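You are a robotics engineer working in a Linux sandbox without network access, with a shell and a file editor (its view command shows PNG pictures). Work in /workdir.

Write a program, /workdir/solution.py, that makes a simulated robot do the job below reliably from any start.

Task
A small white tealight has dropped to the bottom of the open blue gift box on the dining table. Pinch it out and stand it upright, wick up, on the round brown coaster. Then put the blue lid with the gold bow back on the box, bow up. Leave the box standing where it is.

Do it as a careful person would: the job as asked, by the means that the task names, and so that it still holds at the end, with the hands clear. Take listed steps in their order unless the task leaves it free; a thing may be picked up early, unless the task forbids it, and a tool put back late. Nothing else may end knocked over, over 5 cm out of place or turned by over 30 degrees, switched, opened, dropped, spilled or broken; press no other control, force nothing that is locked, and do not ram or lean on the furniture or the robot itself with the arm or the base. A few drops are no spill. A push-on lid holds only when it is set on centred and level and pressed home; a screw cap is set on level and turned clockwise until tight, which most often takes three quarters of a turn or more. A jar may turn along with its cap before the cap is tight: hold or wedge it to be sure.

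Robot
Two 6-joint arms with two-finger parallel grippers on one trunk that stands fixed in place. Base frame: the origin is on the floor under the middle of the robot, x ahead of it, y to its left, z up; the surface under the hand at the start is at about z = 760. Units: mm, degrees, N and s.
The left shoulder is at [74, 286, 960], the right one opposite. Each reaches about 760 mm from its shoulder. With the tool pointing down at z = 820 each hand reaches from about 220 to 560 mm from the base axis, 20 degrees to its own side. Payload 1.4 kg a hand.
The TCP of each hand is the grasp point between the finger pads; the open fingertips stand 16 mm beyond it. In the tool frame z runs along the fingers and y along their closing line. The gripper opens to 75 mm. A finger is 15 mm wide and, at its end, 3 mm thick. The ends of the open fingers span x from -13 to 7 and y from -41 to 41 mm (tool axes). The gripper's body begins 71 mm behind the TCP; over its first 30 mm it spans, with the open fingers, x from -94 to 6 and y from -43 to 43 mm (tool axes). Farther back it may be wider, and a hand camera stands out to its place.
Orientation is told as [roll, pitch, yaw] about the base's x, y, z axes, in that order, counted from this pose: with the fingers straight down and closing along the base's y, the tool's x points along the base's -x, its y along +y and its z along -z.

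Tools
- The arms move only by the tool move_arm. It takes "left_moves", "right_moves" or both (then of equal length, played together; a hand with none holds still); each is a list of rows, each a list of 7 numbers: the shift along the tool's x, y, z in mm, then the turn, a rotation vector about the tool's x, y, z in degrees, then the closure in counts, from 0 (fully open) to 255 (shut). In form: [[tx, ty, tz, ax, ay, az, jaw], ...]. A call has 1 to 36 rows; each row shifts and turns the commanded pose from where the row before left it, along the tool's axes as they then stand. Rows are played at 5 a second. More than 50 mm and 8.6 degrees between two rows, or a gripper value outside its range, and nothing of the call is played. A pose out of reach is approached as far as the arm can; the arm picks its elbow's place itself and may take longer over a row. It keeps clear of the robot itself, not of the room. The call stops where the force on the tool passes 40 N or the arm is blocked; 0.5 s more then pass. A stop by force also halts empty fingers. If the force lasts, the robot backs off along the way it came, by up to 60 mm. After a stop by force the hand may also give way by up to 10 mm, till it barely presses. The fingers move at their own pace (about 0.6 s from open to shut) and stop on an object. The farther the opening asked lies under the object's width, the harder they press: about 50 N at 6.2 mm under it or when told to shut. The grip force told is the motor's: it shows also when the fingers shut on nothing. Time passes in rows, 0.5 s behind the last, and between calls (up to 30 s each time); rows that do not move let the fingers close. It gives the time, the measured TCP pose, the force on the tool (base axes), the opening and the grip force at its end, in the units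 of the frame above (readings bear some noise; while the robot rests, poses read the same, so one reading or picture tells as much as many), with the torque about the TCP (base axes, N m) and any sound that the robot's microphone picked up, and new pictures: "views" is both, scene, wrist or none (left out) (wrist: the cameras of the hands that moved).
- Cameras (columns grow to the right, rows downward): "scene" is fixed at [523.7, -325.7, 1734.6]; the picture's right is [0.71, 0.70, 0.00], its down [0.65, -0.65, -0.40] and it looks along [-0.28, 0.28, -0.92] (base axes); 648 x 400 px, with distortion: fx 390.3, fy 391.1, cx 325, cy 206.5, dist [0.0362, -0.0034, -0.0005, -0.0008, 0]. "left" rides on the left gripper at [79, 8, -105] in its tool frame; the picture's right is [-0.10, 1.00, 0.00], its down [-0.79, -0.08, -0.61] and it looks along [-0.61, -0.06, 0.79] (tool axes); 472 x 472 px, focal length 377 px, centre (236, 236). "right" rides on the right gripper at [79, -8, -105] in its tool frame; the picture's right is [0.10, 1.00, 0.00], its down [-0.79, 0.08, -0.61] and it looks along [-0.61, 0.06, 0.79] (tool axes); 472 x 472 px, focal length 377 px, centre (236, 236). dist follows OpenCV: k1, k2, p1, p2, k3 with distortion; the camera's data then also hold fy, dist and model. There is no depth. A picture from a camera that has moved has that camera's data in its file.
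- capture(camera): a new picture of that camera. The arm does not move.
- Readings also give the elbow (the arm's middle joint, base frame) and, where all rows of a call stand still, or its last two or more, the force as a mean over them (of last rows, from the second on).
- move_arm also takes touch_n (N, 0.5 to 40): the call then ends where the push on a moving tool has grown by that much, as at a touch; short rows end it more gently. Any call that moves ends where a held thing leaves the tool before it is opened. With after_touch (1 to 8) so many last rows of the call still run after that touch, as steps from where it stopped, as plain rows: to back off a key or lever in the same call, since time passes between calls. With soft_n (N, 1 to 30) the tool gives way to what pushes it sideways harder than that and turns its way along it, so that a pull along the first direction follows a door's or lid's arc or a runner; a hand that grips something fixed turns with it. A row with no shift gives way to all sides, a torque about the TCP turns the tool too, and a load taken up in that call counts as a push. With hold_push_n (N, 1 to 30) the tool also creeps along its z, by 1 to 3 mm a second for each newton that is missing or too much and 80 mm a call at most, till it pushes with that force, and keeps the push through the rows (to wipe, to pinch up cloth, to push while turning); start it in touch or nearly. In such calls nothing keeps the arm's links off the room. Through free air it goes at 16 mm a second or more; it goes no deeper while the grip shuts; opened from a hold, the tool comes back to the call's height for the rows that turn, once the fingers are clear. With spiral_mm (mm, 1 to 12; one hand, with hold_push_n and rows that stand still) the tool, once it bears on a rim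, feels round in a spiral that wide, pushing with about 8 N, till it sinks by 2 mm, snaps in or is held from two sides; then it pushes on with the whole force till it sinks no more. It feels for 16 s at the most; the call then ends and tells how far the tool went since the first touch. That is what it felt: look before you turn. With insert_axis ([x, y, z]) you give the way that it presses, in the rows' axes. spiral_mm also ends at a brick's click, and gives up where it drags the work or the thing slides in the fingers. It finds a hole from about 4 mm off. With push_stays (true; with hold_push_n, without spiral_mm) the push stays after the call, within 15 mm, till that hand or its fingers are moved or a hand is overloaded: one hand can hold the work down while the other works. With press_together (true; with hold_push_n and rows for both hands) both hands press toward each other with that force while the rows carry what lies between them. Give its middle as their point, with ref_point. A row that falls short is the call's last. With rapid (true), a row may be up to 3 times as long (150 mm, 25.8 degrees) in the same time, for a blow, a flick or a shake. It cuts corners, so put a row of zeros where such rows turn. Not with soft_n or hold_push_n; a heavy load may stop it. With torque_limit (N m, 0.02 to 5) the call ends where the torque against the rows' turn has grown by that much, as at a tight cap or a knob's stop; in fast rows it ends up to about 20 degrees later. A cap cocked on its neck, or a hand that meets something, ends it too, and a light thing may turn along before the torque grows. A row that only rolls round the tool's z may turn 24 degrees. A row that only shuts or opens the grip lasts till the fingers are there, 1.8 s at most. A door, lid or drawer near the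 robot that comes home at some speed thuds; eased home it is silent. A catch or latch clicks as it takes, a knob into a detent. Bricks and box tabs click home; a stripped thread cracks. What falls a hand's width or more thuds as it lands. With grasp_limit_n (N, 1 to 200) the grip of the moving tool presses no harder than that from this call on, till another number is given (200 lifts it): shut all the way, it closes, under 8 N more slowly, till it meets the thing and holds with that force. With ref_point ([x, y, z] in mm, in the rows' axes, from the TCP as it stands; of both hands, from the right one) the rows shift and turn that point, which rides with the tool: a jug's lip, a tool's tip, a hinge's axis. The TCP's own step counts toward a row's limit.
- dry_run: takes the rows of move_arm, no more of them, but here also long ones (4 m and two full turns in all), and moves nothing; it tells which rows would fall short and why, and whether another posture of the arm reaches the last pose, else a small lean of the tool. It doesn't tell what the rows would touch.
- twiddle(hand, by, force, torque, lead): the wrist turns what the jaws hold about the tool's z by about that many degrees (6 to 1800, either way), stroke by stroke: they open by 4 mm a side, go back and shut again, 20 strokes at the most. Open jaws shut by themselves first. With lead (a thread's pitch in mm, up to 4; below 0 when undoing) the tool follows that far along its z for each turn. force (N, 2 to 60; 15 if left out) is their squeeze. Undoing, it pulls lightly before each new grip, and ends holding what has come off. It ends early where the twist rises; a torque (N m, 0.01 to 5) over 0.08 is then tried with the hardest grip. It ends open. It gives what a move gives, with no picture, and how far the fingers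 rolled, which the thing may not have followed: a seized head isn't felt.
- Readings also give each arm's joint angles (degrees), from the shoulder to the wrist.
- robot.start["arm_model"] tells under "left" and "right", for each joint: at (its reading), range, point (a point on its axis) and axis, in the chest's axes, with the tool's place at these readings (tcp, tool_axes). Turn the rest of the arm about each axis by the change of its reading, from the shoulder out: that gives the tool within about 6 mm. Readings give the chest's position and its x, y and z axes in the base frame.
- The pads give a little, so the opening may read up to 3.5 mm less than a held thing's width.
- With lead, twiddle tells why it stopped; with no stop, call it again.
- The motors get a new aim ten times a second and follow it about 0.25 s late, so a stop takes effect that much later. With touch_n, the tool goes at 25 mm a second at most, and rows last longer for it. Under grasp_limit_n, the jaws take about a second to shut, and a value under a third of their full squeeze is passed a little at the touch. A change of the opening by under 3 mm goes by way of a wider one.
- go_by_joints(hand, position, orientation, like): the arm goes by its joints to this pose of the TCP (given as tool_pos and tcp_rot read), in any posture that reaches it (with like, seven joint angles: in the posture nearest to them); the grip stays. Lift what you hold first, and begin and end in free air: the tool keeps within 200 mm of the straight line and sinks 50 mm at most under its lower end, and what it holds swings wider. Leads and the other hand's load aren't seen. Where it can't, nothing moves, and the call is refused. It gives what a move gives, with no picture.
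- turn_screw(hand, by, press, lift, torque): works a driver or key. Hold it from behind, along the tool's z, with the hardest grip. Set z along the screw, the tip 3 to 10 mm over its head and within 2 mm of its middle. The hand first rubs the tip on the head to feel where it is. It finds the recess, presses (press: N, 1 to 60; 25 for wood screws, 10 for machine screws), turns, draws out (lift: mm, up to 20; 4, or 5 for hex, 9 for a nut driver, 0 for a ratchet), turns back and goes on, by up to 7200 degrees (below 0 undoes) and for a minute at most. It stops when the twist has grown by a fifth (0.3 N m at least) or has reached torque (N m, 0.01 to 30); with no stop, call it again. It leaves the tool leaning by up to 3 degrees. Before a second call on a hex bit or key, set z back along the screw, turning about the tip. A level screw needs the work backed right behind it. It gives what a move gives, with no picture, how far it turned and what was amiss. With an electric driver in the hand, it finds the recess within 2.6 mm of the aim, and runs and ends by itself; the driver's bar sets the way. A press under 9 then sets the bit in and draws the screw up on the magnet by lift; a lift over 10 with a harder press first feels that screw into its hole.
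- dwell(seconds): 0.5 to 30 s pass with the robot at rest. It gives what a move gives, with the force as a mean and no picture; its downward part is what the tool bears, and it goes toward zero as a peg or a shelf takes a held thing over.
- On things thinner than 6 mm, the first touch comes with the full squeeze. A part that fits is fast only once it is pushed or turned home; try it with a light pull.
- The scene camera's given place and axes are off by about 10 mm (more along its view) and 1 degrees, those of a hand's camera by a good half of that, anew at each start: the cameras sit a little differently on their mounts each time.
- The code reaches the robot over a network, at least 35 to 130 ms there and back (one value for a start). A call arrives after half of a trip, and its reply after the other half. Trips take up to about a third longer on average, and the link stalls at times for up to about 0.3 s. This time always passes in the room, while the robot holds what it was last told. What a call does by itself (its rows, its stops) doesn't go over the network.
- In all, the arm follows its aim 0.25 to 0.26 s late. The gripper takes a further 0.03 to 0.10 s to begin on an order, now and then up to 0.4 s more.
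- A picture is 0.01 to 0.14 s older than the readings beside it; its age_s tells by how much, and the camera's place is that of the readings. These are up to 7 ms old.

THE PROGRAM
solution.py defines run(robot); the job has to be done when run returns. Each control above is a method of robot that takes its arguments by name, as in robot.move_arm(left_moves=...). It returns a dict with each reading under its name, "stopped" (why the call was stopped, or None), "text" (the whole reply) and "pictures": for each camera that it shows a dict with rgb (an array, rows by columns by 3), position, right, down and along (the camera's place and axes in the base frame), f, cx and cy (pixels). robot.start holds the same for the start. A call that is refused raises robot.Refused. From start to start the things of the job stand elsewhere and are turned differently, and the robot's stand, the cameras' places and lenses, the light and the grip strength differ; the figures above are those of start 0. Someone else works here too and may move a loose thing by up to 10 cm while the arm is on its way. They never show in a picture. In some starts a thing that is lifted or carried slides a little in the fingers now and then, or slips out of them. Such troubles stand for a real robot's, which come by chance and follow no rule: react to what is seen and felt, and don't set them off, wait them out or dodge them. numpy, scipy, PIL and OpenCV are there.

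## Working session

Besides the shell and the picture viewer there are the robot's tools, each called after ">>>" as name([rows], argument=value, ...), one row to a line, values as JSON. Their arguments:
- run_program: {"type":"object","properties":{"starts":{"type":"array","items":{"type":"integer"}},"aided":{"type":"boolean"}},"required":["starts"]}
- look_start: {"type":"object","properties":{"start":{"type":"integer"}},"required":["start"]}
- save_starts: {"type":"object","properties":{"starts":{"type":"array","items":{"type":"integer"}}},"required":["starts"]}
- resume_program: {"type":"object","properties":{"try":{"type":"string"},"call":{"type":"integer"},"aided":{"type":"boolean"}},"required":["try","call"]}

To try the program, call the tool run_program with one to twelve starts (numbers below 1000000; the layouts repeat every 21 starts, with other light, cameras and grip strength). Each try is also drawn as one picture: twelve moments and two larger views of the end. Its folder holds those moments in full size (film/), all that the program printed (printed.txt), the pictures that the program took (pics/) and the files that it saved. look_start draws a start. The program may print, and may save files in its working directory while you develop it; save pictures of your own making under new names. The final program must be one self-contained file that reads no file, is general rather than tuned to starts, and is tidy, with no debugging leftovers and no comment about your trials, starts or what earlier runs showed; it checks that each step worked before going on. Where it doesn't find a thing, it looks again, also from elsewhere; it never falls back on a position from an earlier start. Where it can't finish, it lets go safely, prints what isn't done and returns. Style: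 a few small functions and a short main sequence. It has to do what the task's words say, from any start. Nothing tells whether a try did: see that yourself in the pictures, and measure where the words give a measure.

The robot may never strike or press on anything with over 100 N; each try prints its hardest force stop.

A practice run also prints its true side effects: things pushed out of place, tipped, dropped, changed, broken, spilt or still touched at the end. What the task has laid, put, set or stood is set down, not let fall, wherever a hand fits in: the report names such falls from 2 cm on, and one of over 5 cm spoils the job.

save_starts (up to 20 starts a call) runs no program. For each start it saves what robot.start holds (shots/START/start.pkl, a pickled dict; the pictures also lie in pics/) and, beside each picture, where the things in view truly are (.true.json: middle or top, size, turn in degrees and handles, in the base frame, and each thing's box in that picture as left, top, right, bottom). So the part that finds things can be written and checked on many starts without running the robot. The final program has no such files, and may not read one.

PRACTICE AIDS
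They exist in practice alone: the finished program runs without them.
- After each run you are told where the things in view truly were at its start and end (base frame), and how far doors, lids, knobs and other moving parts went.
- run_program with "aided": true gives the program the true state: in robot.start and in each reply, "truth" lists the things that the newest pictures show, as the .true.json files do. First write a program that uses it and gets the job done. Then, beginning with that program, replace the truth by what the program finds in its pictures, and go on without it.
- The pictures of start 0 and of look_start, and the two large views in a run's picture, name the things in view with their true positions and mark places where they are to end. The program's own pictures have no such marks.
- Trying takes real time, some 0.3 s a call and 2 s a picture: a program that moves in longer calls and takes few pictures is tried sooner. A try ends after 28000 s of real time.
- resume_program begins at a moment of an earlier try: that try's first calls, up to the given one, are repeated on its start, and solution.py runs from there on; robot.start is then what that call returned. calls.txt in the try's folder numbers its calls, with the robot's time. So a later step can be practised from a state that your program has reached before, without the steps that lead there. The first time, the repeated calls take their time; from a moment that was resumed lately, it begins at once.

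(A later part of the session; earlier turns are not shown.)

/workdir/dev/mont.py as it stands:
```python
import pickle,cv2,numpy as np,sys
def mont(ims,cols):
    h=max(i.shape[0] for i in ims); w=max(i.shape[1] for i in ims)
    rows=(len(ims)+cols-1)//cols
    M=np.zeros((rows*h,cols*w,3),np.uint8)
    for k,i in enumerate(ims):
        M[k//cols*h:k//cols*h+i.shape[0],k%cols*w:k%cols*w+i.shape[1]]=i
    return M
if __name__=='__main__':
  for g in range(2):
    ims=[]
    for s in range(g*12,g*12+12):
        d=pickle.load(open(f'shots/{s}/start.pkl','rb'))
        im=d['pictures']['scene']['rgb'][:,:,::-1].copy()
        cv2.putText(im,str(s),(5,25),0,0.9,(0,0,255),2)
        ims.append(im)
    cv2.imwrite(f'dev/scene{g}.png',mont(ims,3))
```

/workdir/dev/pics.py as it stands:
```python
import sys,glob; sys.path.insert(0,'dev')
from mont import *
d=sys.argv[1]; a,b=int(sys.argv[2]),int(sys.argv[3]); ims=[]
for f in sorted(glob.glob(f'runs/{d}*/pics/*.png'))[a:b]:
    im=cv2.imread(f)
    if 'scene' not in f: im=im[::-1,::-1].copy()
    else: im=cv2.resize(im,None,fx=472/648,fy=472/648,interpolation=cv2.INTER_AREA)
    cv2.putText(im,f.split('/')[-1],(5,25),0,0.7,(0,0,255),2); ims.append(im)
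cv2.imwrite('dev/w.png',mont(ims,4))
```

View /workdir/dev/scene0.png

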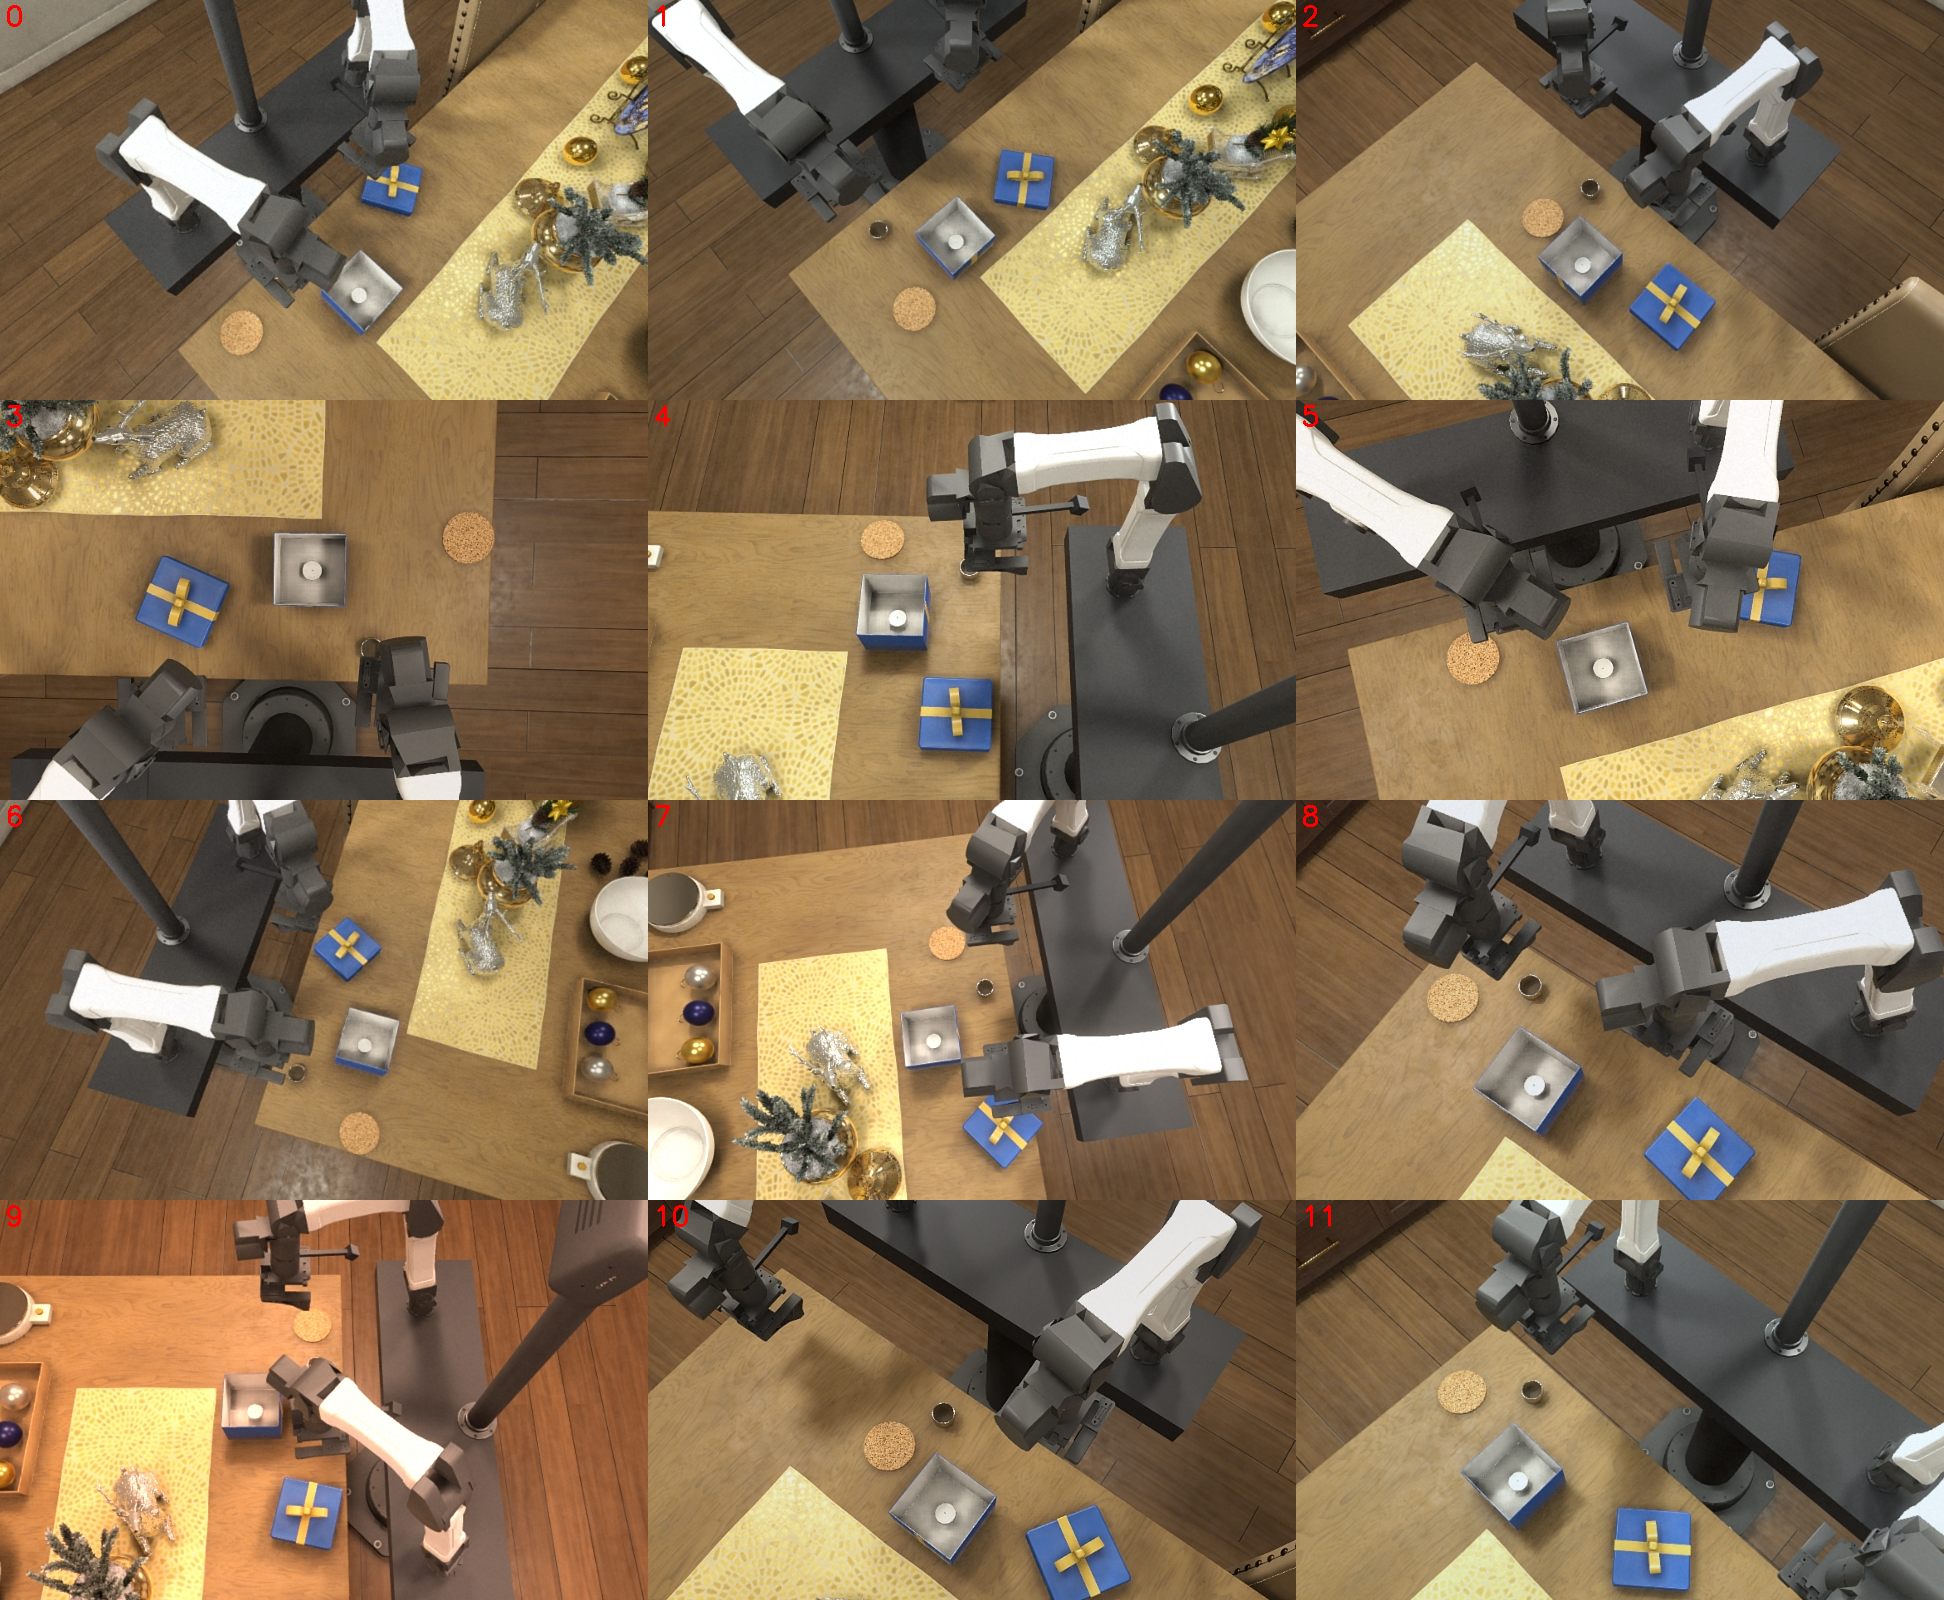

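```bash
cd /workdir; cat dev/t10.py; cat dev/t11.py; python -c "
import json;d=json.load(open('shots/0/pics/000_scene.true.json'));
for t in d['things']: print(t)
"; ls runs/007_start2 runs/007_start2/pics | head -80; head -60 runs/007_start2/printed.txt
```

```text
import sys,pickle,json; sys.path.insert(0,'dev')
from vis import *
np.set_printoptions(precision=2,suppress=True,linewidth=220)
def feat(v,P):
    u=v.pix(apply(inv(v.T),P)); L=np.log(cv2.GaussianBlur(v.rgb,(0,0),.7)+8)
    H,W=L.shape[:2]; ok=(u[:,0]>0)&(u[:,0]<W-1)&(u[:,1]>0)&(u[:,1]<H-1)
    x=L[u[ok,1].round().astype(int),u[ok,0].round().astype(int)]
    return np.c_[x[:,2]-x[:,0],x[:,0]-x[:,1],x[:,1]]
def disc(c,r0,r1,z,n=300):
    g=np.random.default_rng(0); a=g.uniform(0,6.28,n); r=np.sqrt(g.uniform(r0**2,r1**2,n)); return np.c_[c[0]+r*np.cos(a),c[1]+r*np.sin(a),0*a+z]
for s in range(40):
    st=pickle.load(open(f'shots/{s}/start.pkl','rb')); v=View(st['pictures']['scene'])
    T={x['name']:x for x in json.load(open(f'shots/{s%21}/pics/000_scene.true.json'))['things'] if 'centre' in x}
    c=T['coaster']['centre']; wood=np.median(feat(v,disc(c,80,110,760)),0)
    l=feat(v,disc(T['box lid']['centre'],0,55,790)); 
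    print(s,'wood',wood,'cork',np.median(feat(v,disc(c,0,25,766)),0)-wood,'box',np.median(feat(v,disc(T['gift box']['centre'],0,40,857)),0)-wood,'blue',np.median(l[l[:,0]>=np.median(l[:,0])],0)-wood,'gold',np.median(l[l[:,0]<np.percentile(l[:,0],20)],0)-wood)
import sys,pickle; sys.path.insert(0,'/workdir'); sys.path.insert(0,'dev')
from solution import *
from mont import *
ims=[]
def rect(v,c,z,r=40,k=4):
    g=np.arange(-r,r,1/k); X,Y=np.meshgrid(-g,-g,indexing='ij'); u=v.pix(apply(inv(v.T),np.stack([X+c[0],Y+c[1],0*X+z],-1))).astype(np.float32)
    im=cv2.remap(v.rgb[...,::-1].astype(np.uint8),u[...,0],u[...,1],cv2.INTER_CUBIC); 
    for a in np.arange(0,6.28,.5): cv2.circle(im,(int(k*(r+19*np.cos(a))),int(k*(r+19*np.sin(a)))),1,(0,0,255),-1)
    return im
for d in ('007_start4','007_start2','005_start7','005_start8','004_start0'):
    LOG=pickle.load(open(f'runs/{d}/log.pkl','rb')); n=0; last=None
    for l in LOG:
        if len(l)==4:
            rep=l[1]; t=[x for x in rep['truth'] if x['name']=='tealight']; b=[x for x in rep['truth'] if x['name']=='gift box']
            if not t or l[3][2,3]<875 and abs(t[0]['centre'][1]-(b[0]['centre'][1] if b else 1e4))<70: continue
            key=(tuple(t[0]['centre']),round(l[3][2,3]/30))
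            if key==last or t[0]['centre'][2]>780: continue
            last=key; v=View(list(rep['pictures'].values())[0]); v.T=l[2]
            if b and abs(t[0]['centre'][1]-b[0]['centre'][1])<70:
                x=b[0]; Tb=frame(rz(x['yaw']+90),[*x['centre'][:2],760]); T,i=max((fit(v,frame(p=d)@inv(v.T)@Tb,box_edges,reaches=(30,24,16,12,8,5,3,2,2)) for d in [(0,0,0),(12,0,0),(-12,0,0),(0,12,0),(0,-12,0)]),key=lambda x:x[1]['good']); v.T=Tb@inv(T)
            ims.append(rect(v,t[0]['centre'],t[0]['foot_top_z'][1])); n+=1
            if n>=5: break
for s in (3,8,9,12,20,29):
    st=pickle.load(open(f'shots/{s}/start.pkl','rb')); v=View(st['pictures']['scene']); import json
    T={x['name']:x for x in json.load(open(f'shots/{s}/pics/000_scene.true.json'))['things'] if 'centre' in x}
    ims.append(rect(v,T['tealight']['centre'],781,80,2))
cv2.imwrite('dev/w.png',mont(ims,6))
{'name': 'tealight', 'centre': [470.0, -127.0, 772.0], 'size': [38.0, 38.0, 17.0], 'yaw': -90.0, 'tilt': 0, 'foot_top_z': [764.0, 781.0], 'box': [351, 287, 367, 304]}
{'name': 'coaster', 'top': [329.0, -381.0, 766.0], 'size': [80.0, 80.0], 'yaw': 41.0}
{'name': 'box lid', 'centre': [334.0, 157.0, 786.0], 'size': [139.0, 139.0, 52.0], 'yaw': 117.0, 'tilt': 0, 'foot_top_z': [760.0, 812.0], 'box': [361, 163, 423, 216]}
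{'name': 'gift box', 'centre': [470.0, -127.0, 808.0], 'size': [131.0, 131.0, 97.0], 'yaw': -90.0, 'tilt': 0, 'foot_top_z': [760.0, 857.0], 'box': [321, 250, 403, 336]}
{'name': 'napkin ring', 'centre': [320.0, -247.0, 774.0], 'size': [46.0, 46.0, 28.0], 'yaw': -90.0, 'tilt': 0, 'foot_top_z': [760.0, 788.0]}
{'name': 'coaster', 'centre': [329.0, -381.0, 763.0], 'size': [100.0, 100.0, 6.0], 'yaw': 41.0, 'tilt': 0, 'foot_top_z': [760.0, 766.0], 'box': [220, 310, 264, 355]}
runs/007_start2:
calls.txt
film
film.png
fit087.png
fit089.png
fit091.png
fit093.png
fit095.png
fit097.png
fit101.png
fit103.png
fit106.png
fit108.png
fit110.png
fit112.png
fit116.png
fit118.png
fit120.png
fit122.png
fit124.png
fit126.png
fit130.png
fit132.png
fit134.png
fit136.png
fit138.png
fit140.png
fit144.png
fit146.png
fit148.png
fit150.png
fit152.png
fit154.png
fit158.png
fit160.png
fit162.png
fit164.png
fit166.png
fit168.png
fit172.png
log.pkl
pics
printed.txt
solution.py
trace.pkl

runs/007_start2/pics:
000_left.json
000_left.png
000_right.json
000_right.png
000_scene.json
000_scene.png
003_left.json
003_left.png
006_left.json
006_left.png
007_left.json
007_left.png
011_left.json
011_left.png
017_left.json
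017_left.png
018_left.json
018_left.png
024_left.json
024_left.png
030_left.json
030_left.png
031_left.json
031_left.png
035_left.json
035_left.png
041_left.json
041_left.png
042_left.json
042_left.png
047_left.json
047_left.png
left mount 1.0 [  81.4   12.8 -106.2]
right mount 0.984375 [  82.8   -9.5 -103.7]
  park right t 2.5 err [ 0.9 -0.6  1.4] [-0.2 -0.3 -0.6] F [2.0, 0.0, 1.5] w 75.0
  look left t 4.3 err [ 1.4 -0.3  0.7] [-0.1 -0.3  0.3] F [-3.2, 2.2, -0.9] w 75.0
sync  left good 0.74 [-0.8  6.6 -5. ] [ 1.9  3.7 -0.7]
  look left t 5.4 err [ 3.1 -0.1  2.2] [-0.2 -0.7  0.1] F [-9.4, 3.2, -1.8] w 75.0
    TRUE tealight [520.0, 162.0, 772.0] -90.0 0 [764.0, 781.0]
    TRUE gift box [520.0, 162.0, 808.0] -90.0 0 [760.0, 857.0]
sync  left good 0.88 [-1.7  4.4 -6.4] [ 1.8  3.7 -0.9]
DRAG (0, 0) (0, 20) 3 rel [0. 0.] 24.0 0.0
  in left t 7.1 err [ 0.8  0.4 -2. ] [0.2 0.3 0.3] F [5.3, -1.9, 1.1] w 0.0
  in left t 8.3 err [-0.3 -0.4  1. ] [ 0.1 -0.4 -0.2] F [-1.2, 0.0, 2.8] w 0.0
  on left t 9.2 err [ 1.5 -0.4  4.2] [-0.1 -0.5 -0.1] F [0.8, -0.2, 3.2] w 0.0
    TRUE tealight [521.0, 162.0, 772.0] -90.0 0 [764.0, 781.0]
   pressed [-3.6 -0.9 -3.   0.1 -0.8  0.1] [1.0, -0.3, 3.7]
   dragged [6.6 6.8 4.7] [5.0, -4.3, 3.4]
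  up left t 12.5 err [1.6 2.3 0.7] [0.3 0.  0. ] F [7.1, -2.0, -1.2] w 0.0
  look left t 13.5 err [-0.2 -0.8  1.9] [-0.3 -0.2 -0.1] F [-8.3, 3.4, -1.4] w 0.0
    TRUE tealight [525.0, 166.0, 772.0] -90.0 0 [764.0, 781.0]
    TRUE gift box [520.0, 162.0, 808.0] -90.0 0 [760.0, 857.0]
sync  left good 0.89 [-1.   6.7 -6.5] [ 1.8  3.8 -0.8]
DRAG (0, -6) (0, -20) 3 rel [5. 4.] 26.25 1.6
  in left t 14.6 err [-0.  -1.  -2.7] [-0.1  0.3  0.1] F [8.0, -2.4, -0.4] w 0.0
  in left t 15.8 err [ 0.2 -0.8  1.6] [ 0.1 -0.2  0.1] F [-0.6, 0.3, 1.9] w 0.0
  in left t 16.5 err [ 0.3 -0.1  0.2] [ 0.2 -0.3  0. ] F [0.1, 0.3, 1.7] w 0.0
  on left t 17.5 err [ 2.  -1.   4.9] [-0.1 -0.6  0.1] F [-0.9, -0.1, 2.5] w 0.0
    TRUE tealight [526.0, 166.0, 772.0] -90.0 0 [764.0, 781.0]
   pressed [-4.6 -1.1 -3.1  0.1 -0.9 -0.1] [-0.3, 0.0, 2.8]
   dragged [  4.8 -15.7   5.1] [-4.3, 2.6, 3.6]
  up left t 20.8 err [-0.7 -1.5 -1.2] [-0.3  0.2 -0.2] F [-4.7, 1.6, -2.1] w 0.0
  look left t 21.8 err [-0.8  0.3  2. ] [-0.1 -0.4  0.3] F [-7.1, 2.3, -1.4] w 0.0
    TRUE tealight [530.0, 156.0, 772.0] -90.0 0 [764.0, 781.0]
    TRUE gift box [520.0, 162.0, 808.0] -90.0 0 [760.0, 857.0]
sync  left good 0.89 [-1.6  4.9 -6.6] [ 1.9  3.9 -0.9]
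DRAG (0, 0) (20, 0) 6 rel [10. -6.] 33.0 -2.4000000000000004
  in left t 23.1 err [-0.4 -0.4 -1.4] [-0.   0.3  0. ] F [4.4, -1.6, 1.1] w 0.0
  in left t 24.2 err [-1.3 -0.7 -0.2] [ 0.2 -0.2 -0.3] F [-5.9, 2.4, 2.4] w 0.0
  on left t 25.2 err [ 4.1 -1.   7. ] [-0.4 -1.2  0.1] F [1.2, -0.9, 3.5] w 0.0
    TRUE tealight [534.0, 155.0, 772.0] -90.0 0 [764.0, 781.0]
   pressed [-9.4 -2.4 -1.9  0.6 -2.  -0.3] [-3.1, 0.6, 4.9]
   dragged [26.9 -3.6  6.9] [-8.1, 2.0, 2.9]
  up left t 28.9 err [ 1.1  0.1 -1. ] [ 0.1  0.3 -0.1] F [7.8, -2.6, -1.7] w 0.0
  look left t 30.1 err [-0.5 -0.   0.8] [-0.2 -0.  -0.3] F [-6.5, 2.7, -1.7] w 0.0
    TRUE tealight [555.0, 151.0, 772.0] -90.0 0 [764.0, 781.0]
    TRUE gift box [520.0, 162.0, 808.0] -90.0 0 [760.0, 857.0]
sync  left good 0.92 [-1.8  4.4 -6.4] [ 1.9  3.9 -1. ]
DRAG (-8, 0) (-20, 0) 6 rel [ 35. -11.] 35.25 -4.4
  in left t 31.5 err [-0.4 -0.5 -3. ] [0.1 0.3 0. ] F [5.1, -1.7, 0.3] w 0.0
  in left t 32.7 err [ 0.2 -0.6  0.3] [-0.  -0.2  0.2] F [-6.0, 1.7, 1.5] w 0.0
  on left t 33.6 err [ 5.  -1.5  8.4] [-0.6 -1.2 -0.1] F [-0.4, -0.4, 2.8] w 0.0
    TRUE tealight [558.0, 150.0, 772.0] -90.0 0 [764.0, 781.0]
   pressed [-11.5  -3.6  -1.2   0.8  -2.1  -0.3] [-1.2, 1.0, 6.0]
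   dragged [ 1.6 -4.6  9.3] [6.9, -2.4, 1.5]
  up left t 37.1 err [ 0.6 -1.4 -1.1] [-0.1  0.1 -0.1] F [2.8, -0.2, -2.3] w 0.0
  look left t 38.3 err [-0.2 -0.7  0.8] [-0.2 -0.2  0. ] F [-9.9, 2.0, -2.4] w 0.0
    TRUE tealight [554.0, 150.0, 772.0] -90.0 0 [764.0, 781.0]
    TRUE gift box [520.0, 162.0, 808.0] -90.0 0 [760.0, 857.0]
sync  left good 0.90 [-1.6  4.9 -6.3] [ 1.8  3.9 -0.8]
DRAG (0, 0) (-20, 0) 2 rel [ 34. -12.] 34.8 -4.800000000000001
  in left t 39.8 err [ 1.   1.1 -3. ] [0.3 0.3 0. ] F [1.8, 0.8, -0.6] w 0.0
```

```bash
cd /workdir; sed -n '/plan/,$p' runs/007_start2/printed.txt | grep -v 'TRUE' | cut -c1-130 | head -120
```

```text
plan 40 left 25 180 0
  park right t 56.5 err [-0.1  0.4  0. ] [ 0.2 -0.1 -0. ] F [-3.1, 0.4, -1.1] w 75.0
  look left t 58.5 err [ 0.5  0.4 -2. ] [-0.1  0.   0.2] F [7.4, 0.0, 1.3] w 74.5
  look left t 59.5 err [ 1.1 -0.3  0.9] [ 0.2 -0.4 -0.1] F [2.3, 0.6, 2.3] w 74.5
sync  left good 0.98 [-1.3 -5.6 -7.6] [-0.8  3.7 -1. ]
  pre left t 60.6 err [-0.7  0.1 -0.5] [ 0.  -0.2  0.3] F [-0.8, -0.1, 2.1] w 74.5
sync  left good 0.90 [-1.3 -5.8 -6.6] [-0.9  3.8 -0.9]
  down left t 62.1 err [ 0.1  0.5 -0.1] [-0.1 -0.3  0.4] F [-0.7, -0.9, 2.0] w 45.4
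sync  left good 0.81 [-1.4 -5.9 -6.3] [-0.9  3.8 -0.9]
at [-0.1  0.4 -0.2 -0.2 -0.3 -0.4]
  grip 15.1 56.6 [-0.3, -0.8, 1.5]
  lift left t 65.4 err [-2.1 -0.3 -4. ] [0.  0.5 0.1] F [0.4, -0.7, -3.1] w 15.1
inhand good 0.88 [ 2.1 -0.  -0.1  0.3 -0.5 -1.3]
  over left t 68.4 err [-1.5 -1.8 -0.7] [ 0.  -0.1  0.2] F [-8.4, 3.3, -3.7] w 15.1
  over left t 69.2 err [-0.2 -1.1 -0. ] [ 0.  -0.1  0.3] F [-5.8, 2.2, -2.3] w 15.1
inhand good 0.88 [ 2.  -0.  -0.1  0.2 -0.5 -1.1]
obs margin 136.74345849733567 [398.3   4.6 945.7]
  obs right t 72.0 err [-0.9 -0.4 -0.7] [-0.2  0.1 -0.1] F [-4.9, -3.5, -1.2] w 75.0
sync  right good 0.95 [-6.   3.4  5.3] [ 2.7 -0.3 -1.4]
observe good 0.95 0.86 [  0.5  12.6 127.2   3.    0.2   0.5]
HOOK (-1, 1) (0, 0, 0)
  hover left t 73.3 err [-0.3 -0.9 -3.3] [-0.1  0.3 -0. ] F [7.7, -2.2, 0.0] w 15.1
observe good 0.95 0.82 [ -7.6   4.6 114.6  -6.3  -6.1  -0.2]
  dip left t 74.4 err [-0.6 -0.9  0.2] [-0.  -0.   0.1] F [1.2, 0.8, 1.2] w 15.1
observe good 0.95 0.79 [ -7.5   5.7 104.8  -6.6  -6.5   0.1]
  pull left t 75.9 err [-1.4  0.  -1.4] [0.  0.4 0.1] F [-5.1, 2.0, -1.6] w 15.1
observe good 0.95 0.79 [  0.8   0.9 102.5  -6.5  -6.2   0.2]
  level left t 77.9 err [-2.3  0.9 -1.1] [0.1 0.3 0.2] F [-5.2, 2.6, -2.2] w 15.1
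observe good 0.95 0.69 [ 1.4  0.2 86.4 -0.1  0.3  0.4]
  seat left t 79.2 err [ 0.3 -0.6 -3.1] [ 0.2  0.3 -0.1] F [8.8, -3.4, 0.2] w 15.1
observe good 0.95 0.66 [-0.7  0.4 70.3 -0.   0.4  0. ]
inhand good 0.88 [ 2.  -0.1 -0.2  0.2 -0.5 -1. ]
  out left t 81.5 err [-0.1  0.4 -5.4] [0.3 0.9 0.1] F [-5.8, 1.3, -4.2] w 15.1
inhand good 0.89 [ 2.  -0.1 -0.1  0.2 -0.5 -0.8]
observe good 0.95 0.86 [  2.3  -0.2 119.7   0.3   0.9   0.2]
HOOK (-1, -1) (2, -2, 1.5)
  hover left t 82.6 err [-0.9 -1.9 -5.2] [ 0.2  0.9 -0.3] F [10.4, -3.3, 0.6] w 15.1
observe good 0.95 0.77 [ -8.4  -5.9 114.3   7.3  -5.3   1.3]
  dip left t 83.8 err [ 0.9 -1.2  3.4] [-0.3 -0.2  0.1] F [4.8, -2.5, 2.5] w 15.1
  dip left t 84.5 err [-0.8  0.5 -2.1] [-0.1  0.1  0.2] F [2.9, -0.9, 1.4] w 15.1
observe good 0.95 0.68 [ -5.6  -8.9 102.1   6.3  -6.4   1.6]
  pull left t 86.1 err [ 0.1 -2.2 -1. ] [-0.5 -0.1  0.1] F [-2.5, 1.0, -1.5] w 15.1
observe good 0.95 0.66 [  0.7  -5.2 102.4   5.7  -6.6   0.1]
  level left t 88.0 err [-1.  -2.4 10. ] [ 0.  -0.7  0. ] F [-6.9, 1.3, 1.6] w 15.1
observe good 0.95 0.74 [ 1.8 -2.5 96.8 -0.5 -0.8  0.2]
  seat left t 89.8 err [ 4.5 -0.3 20.3] [-0.  -1.8 -0.1] F [6.1, -1.8, 9.3] w 15.1
observe good 0.95 0.72 [ 2.6 -1.9 94.2  0.1 -0.   0.7]
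inhand good 0.86 [ 3.6 -0.4  0.  -0.4 -2.5 -0.3]
  out left t 92.2 err [-0.4 -0.3 -4.8] [-0.1  0.8  0.2] F [0.8, 0.3, -1.7] w 15.1
inhand good 0.86 [ 3.7 -0.5  0.1 -0.4 -2.6 -0.3]
observe good 0.95 0.87 [ -2.9  -3.8 117.4  -0.5   0.8   0.3]
HOOK (-1, 1) (-2, 2, -1.5)
  hover left t 93.4 err [-0.2 -0.1 -3.3] [0.3 0.7 0.1] F [7.2, -1.7, 0.3] w 15.1
observe good 0.95 0.84 [ -6.4   7.2 116.4  -6.2  -5.8  -0.3]
  dip left t 94.5 err [ 0.  -0.7 -1. ] [-0.   0.4  0. ] F [5.0, -1.7, 0.5] w 15.1
observe good 0.95 0.79 [ -9.3   7.5 102.9  -6.6  -5.9  -1.5]
  pull left t 96.1 err [-0.7 -0.1 -1. ] [0.1 0.1 0.2] F [-6.5, 1.8, -2.2] w 15.1
observe good 0.95 0.78 [ -0.3   1.5 102.7  -6.4  -6.4  -1.2]
  level left t 98.0 err [-0.4  0.   0.3] [ 0.1  0.1 -0.1] F [-1.6, 0.3, -0.4] w 15.1
observe good 0.95 0.71 [ 1.3  0.  85.9 -0.3 -0.4 -0.4]
  seat left t 99.4 err [ 1.9 -1.6 -0.5] [-0.1 -0.   0.1] F [10.1, -4.0, 0.2] w 15.1
observe good 0.95 0.70 [-0.4  0.3 70.7 -0.4 -0.2  0.2]
inhand good 0.88 [ 3.7 -0.2 -1.9  0.1 -2.1 -0. ]
  out left t 102.0 err [-0.6  1.1 -4.1] [0.1 0.6 0. ] F [-7.4, 2.3, -3.8] w 15.1
inhand good 0.88 [ 3.8 -0.1 -1.8  0.  -2.2  0. ]
observe good 0.95 0.87 [  1.5   1.2 122.5   0.    0.5  -0.2]
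HOOK (-1, -1) (2, 2, -2.5)
  hover left t 103.2 err [-0.4 -1.4 -3.4] [0.1 0.9 0.1] F [7.6, -2.8, 0.8] w 15.1
observe good 0.95 0.78 [ -9.7  -1.  114.2   6.8  -5.5  -3.2]
  dip left t 104.6 err [-0.3 -0.3  0.3] [-0.2  0.1  0. ] F [-0.6, 1.3, 1.0] w 15.1
observe good 0.95 0.70 [ -5.1  -4.5 105.4   6.   -6.6  -2.6]
  pull left t 106.1 err [ 0.3 -1.7 -0.5] [-0.4  0.3 -0.2] F [-9.6, 3.1, -2.4] w 15.1
observe good 0.95 0.68 [  1.7  -1.2 103.2   6.   -6.6  -2.2]
  level left t 108.1 err [-0.6 -0.3  0.8] [ 0.4  0.  -0.1] F [-7.8, 0.6, -0.3] w 15.1
observe good 0.93 0.66 [ 0.4  1.3 87.2 -0.1 -0.1 -0.4]
  seat left t 109.6 err [ 0.6 -1.   0.4] [ 0.  -0.1 -0.1] F [4.2, -0.6, 1.0] w 15.1
observe good 0.95 0.70 [-0.3  0.2 73.5 -0.4 -0.2 -0. ]
inhand good 0.88 [ 3.7 -0.2 -1.9  0.  -2.1 -0. ]
  out left t 112.0 err [-0.8 -0.7 -4.7] [-0.2  0.6 -0.1] F [0.7, 0.5, -2.3] w 15.1
inhand good 0.89 [ 3.8 -0.2 -1.8  0.  -2.1  0. ]
observe good 0.93 0.87 [  2.6  -0.8 118.5  -0.6   0.6   0.2]
HOOK (1, 1) (0, 0, 0)
  hover left t 113.2 err [-0.3 -0.4 -0.6] [0.  0.2 0.1] F [-8.6, 2.6, -2.6] w 15.1
observe good 0.93 0.74 [  2.6   4.6 124.5  -5.9   5.9  -3. ]
  dip left t 114.7 err [-0.1  0.8  0.2] [ 0.2 -0.1  0.3] F [5.7, -1.7, 3.3] w 15.1
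observe good 0.93 0.80 [  6.8   7.4 102.9  -6.8   7.    0.1]
  pull left t 116.3 err [ 0.5 -0.4 -4.8] [0.1 0.3 0.4] F [11.4, -2.4, 0.9] w 15.1
observe good 0.95 0.84 [ 0.7  1.7 96.2 -7.   7.3  0.2]
  level left t 118.2 err [ 0.  -0.9 -3.5] [0.4 0.3 0.2] F [5.8, -1.6, 0.3] w 15.1
observe good 0.95 0.69 [-0.6  0.5 77.5  0.1  1.1  0.2]
  seat left t 120.1 err [-1.4 -1.6  1.5] [-0.3 -0.1  0. ] F [-9.3, 1.5, 0.7] w 15.1
observe good 0.93 0.68 [ 1.6  0.4 71.1 -0.7  0.6  0.1]
inhand good 0.88 [ 3.8 -0.1 -1.8  0.1 -2.1  0. ]
  out left t 122.5 err [-1.1  0.8 -4.2] [ 0.1  0.6 -0. ] F [-0.5, 0.0, -2.6] w 15.1
inhand good 0.88 [ 3.7 -0.2 -1.8  0.1 -2.1  0. ]
observe good 0.95 0.89 [  2.2   1.5 114.6  -0.2   1.3   0.2]
HOOK (-1, 1) (2, -2, 2.5)
  hover left t 123.7 err [-1.4  0.2 -4.1] [ 0.4  0.5 -0.1] F [7.8, -3.2, 0.4] w 15.1
observe good 0.95 0.84 [-10.2   4.1 115.4  -5.9  -6.    2.4]
  dip left t 125.0 err [-1.1 -0.6 -0.8] [-0.3  0.   0.1] F [-5.9, 1.6, 1.0] w 15.1
observe good 0.93 0.80 [ -5.6   4.5 103.8  -6.5  -6.7   2.8]
  pull left t 126.5 err [-2.2  1.2 -2.3] [0.5 0.5 0. ] F [-3.2, 2.4, -1.1] w 15.1
observe good 0.95 0.78 [  1.2   1.8 101.1  -5.9  -6.1   1.8]
  level left t 128.5 err [-2.7 -0.2 -0.4] [0.1 0.4 0.2] F [-10.1, 3.8, -3.2] w 15.1
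observe good 0.95 0.70 [ 1.4  0.1 86.8  0.1  0.3  0.5]
  seat left t 129.8 err [ 0.4 -1.2 -2.9] [-0.1  0.2 -0.1] F [5.3, -3.1, -0.7] w 15.1
observe good 0.95 0.69 [-0.2  0.5 70.6 -0.3  0.4 -0. ]
inhand good 0.88 [ 3.7 -0.1 -1.9  0.1 -2.1  0. ]
  out left t 132.2 err [-0.2 -0.3 -4.1] [ 0.1  0.8 -0. ] F [6.3, -1.7, -0.9] w 15.1
inhand good 0.88 [ 3.7 -0.2 -1.8  0.1 -2.1  0. ]
observe good 0.95 0.87 [  2.3   1.  119.5   0.2   0.8   0.3]
```

```bash
cd /workdir; time python dev/t7.py | head -42
```

```text
(417, 0)
 -6  -3  -2   1   1   1  -2  -3  -6  |   11  10   9  10   9  10   9  10  11  | 
 -3  -2  -1   3   5   3  -1  -2  -3  |   10  10  11  12  13  12  11  10  10  | 
  0  -1   3   9  10   9   3  -1   0  |   10  11  11  14  19  14  11  11  10  | 
 11  11   9  10  14  10   9  11  11  |   10  12  14  12  15  12  14  12  10  | 
 11  11  10  13  11  13  10  11  11  |    9  13  19  15  17  15  19  13   9  | 
 11  11   9  10  10  10   9  11  11  |    9  10  14  12  13  12  14  10   9  | 
  0  -1   3   9   9   9   3  -1   0  |   10  11  11  13  14  13  11  11  10  | 
 -3  -2  -1  11  11  11  -1  -2  -3  |   10  10  11  12   9  12  11  10  10  | 
 -6  -4   0  11  12  11   0  -4  -6  |   11  10  10  10   9  10  10  10  11  | 
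(470, -127)
 -6  -3  -2   1   1   1  -2  -3  -6  |   11   6   8  10   9  10   9  10  11  | 
 -3  -2  -1   3   5   3  -1  -2  -3  |   10  10  11  12  13  12  11  10  10  | 
 -1  -1   3   9  10   9   3  -1   0  |   10  11  11  14  19  14  11  11  10  | 
 11  11   9   9  14  10   9  11  11  |   10  12  14  12  15  12  14  12  10  | 
 11  11  10  13  11  10   9  11  11  |    9  13  19  15  17  14  14  11   9  | 
 11  11   9  10  10  10   9  11  11  |    9  10  14  12  13  12  13  10   9  | 
  0  -1   3   9   9   9  -1  -1   0  |   10  11  11  13  14  13  10  10  10  | 
 -3  -3  -1  11  11  11  -1  -7  -7  |   10  10  11  12   9  10  10  10  10  | 
 -9  -5   0  11  12  11   0  -5  -9  |   11  10  10  10   9   9  10  10  11  | 
(520, -247)
 -6  -3  -2   1   1   1  -2  -3  -6  |   11  10   9  10   9  10   9  10  11  | 
 -3  -2  -1   3   5   3  -1  -2  -3  |   10  10  11  12  13  12  11  10  10  | 
  0  -1   3   9  10   9   3  -1   0  |   10  11  11  14  19  14  11  11  10  | 
 11  11   9  10  14  10   9  11  11  |   10  12  14  12  15  12  14  12  10  | 
 11  11  10  13  11  13  10  11  11  |    9  13  19  15  17  15  19  12   9  | 
 11   9   9  10  10  10   9  11  11  |    9  10  13  12  13  12  13  10   9  | 
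  0  -1  -1   9   9   9  -1  -1   0  |   10  11  11  10  13  10  10  10  10  | 
 -9  -7  -1  11  11  11  -1  -7  -9  |   10  10   9   9   9  10  10  10  10  | 
 -9  -5   0  11  12  11   0  -5  -9  |   11  10  10   9   9   9  10  10  11  | 
(520, -50)
 -6  -3  -2   1   1   1  -2  -3  -6  |    5   6   8  10   9  10   9  10  11  | 
 -3  -2  -1   3   5   3  -1  -2  -3  |    6   8  11  12  13  12  11  10  10  | 
 -2  -1   3   9  10   9   3  -1   0  |    8  11  11  14  19  14  11  11  10  | 
  1   3   9   9  14  10   9  11  11  |   10  12  14  12  15  12  14  12  10  | 
  1   5  10  13  11  10   9   3   3  |    9  13  19  15  17  14  14  11   9  | 
  1   3   9  10  10  10   2   2   2  |    9  10  14  12  13  12  13  10   8  | 
 -3  -3  -1   9   9   9  -1  -5  -5  |    9  11  11  12  13  10  10  10  10  | 
 -3  -3  -1  11   7   3  -1 -10 -12  |   10  10   9   8   9   9   9   5   6  | 
-10 -10  -1   7   4   1  -1 -11 -17  |   11  10  10   9   8   8  10   5   5  | 
(536, 0)
 -6  -3  -2   1   1   1  -2  -3  -6  |    4  10   9  10   9  10   9  10   4  | 
real	0m22.386s
user	0m21.238s
sys	0m1.256s
```

```bash
cd /workdir; ls runs/004_start0/pics/*.png | wc -l; python dev/pics.py 005_start8 0 12
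```

```text
30
```

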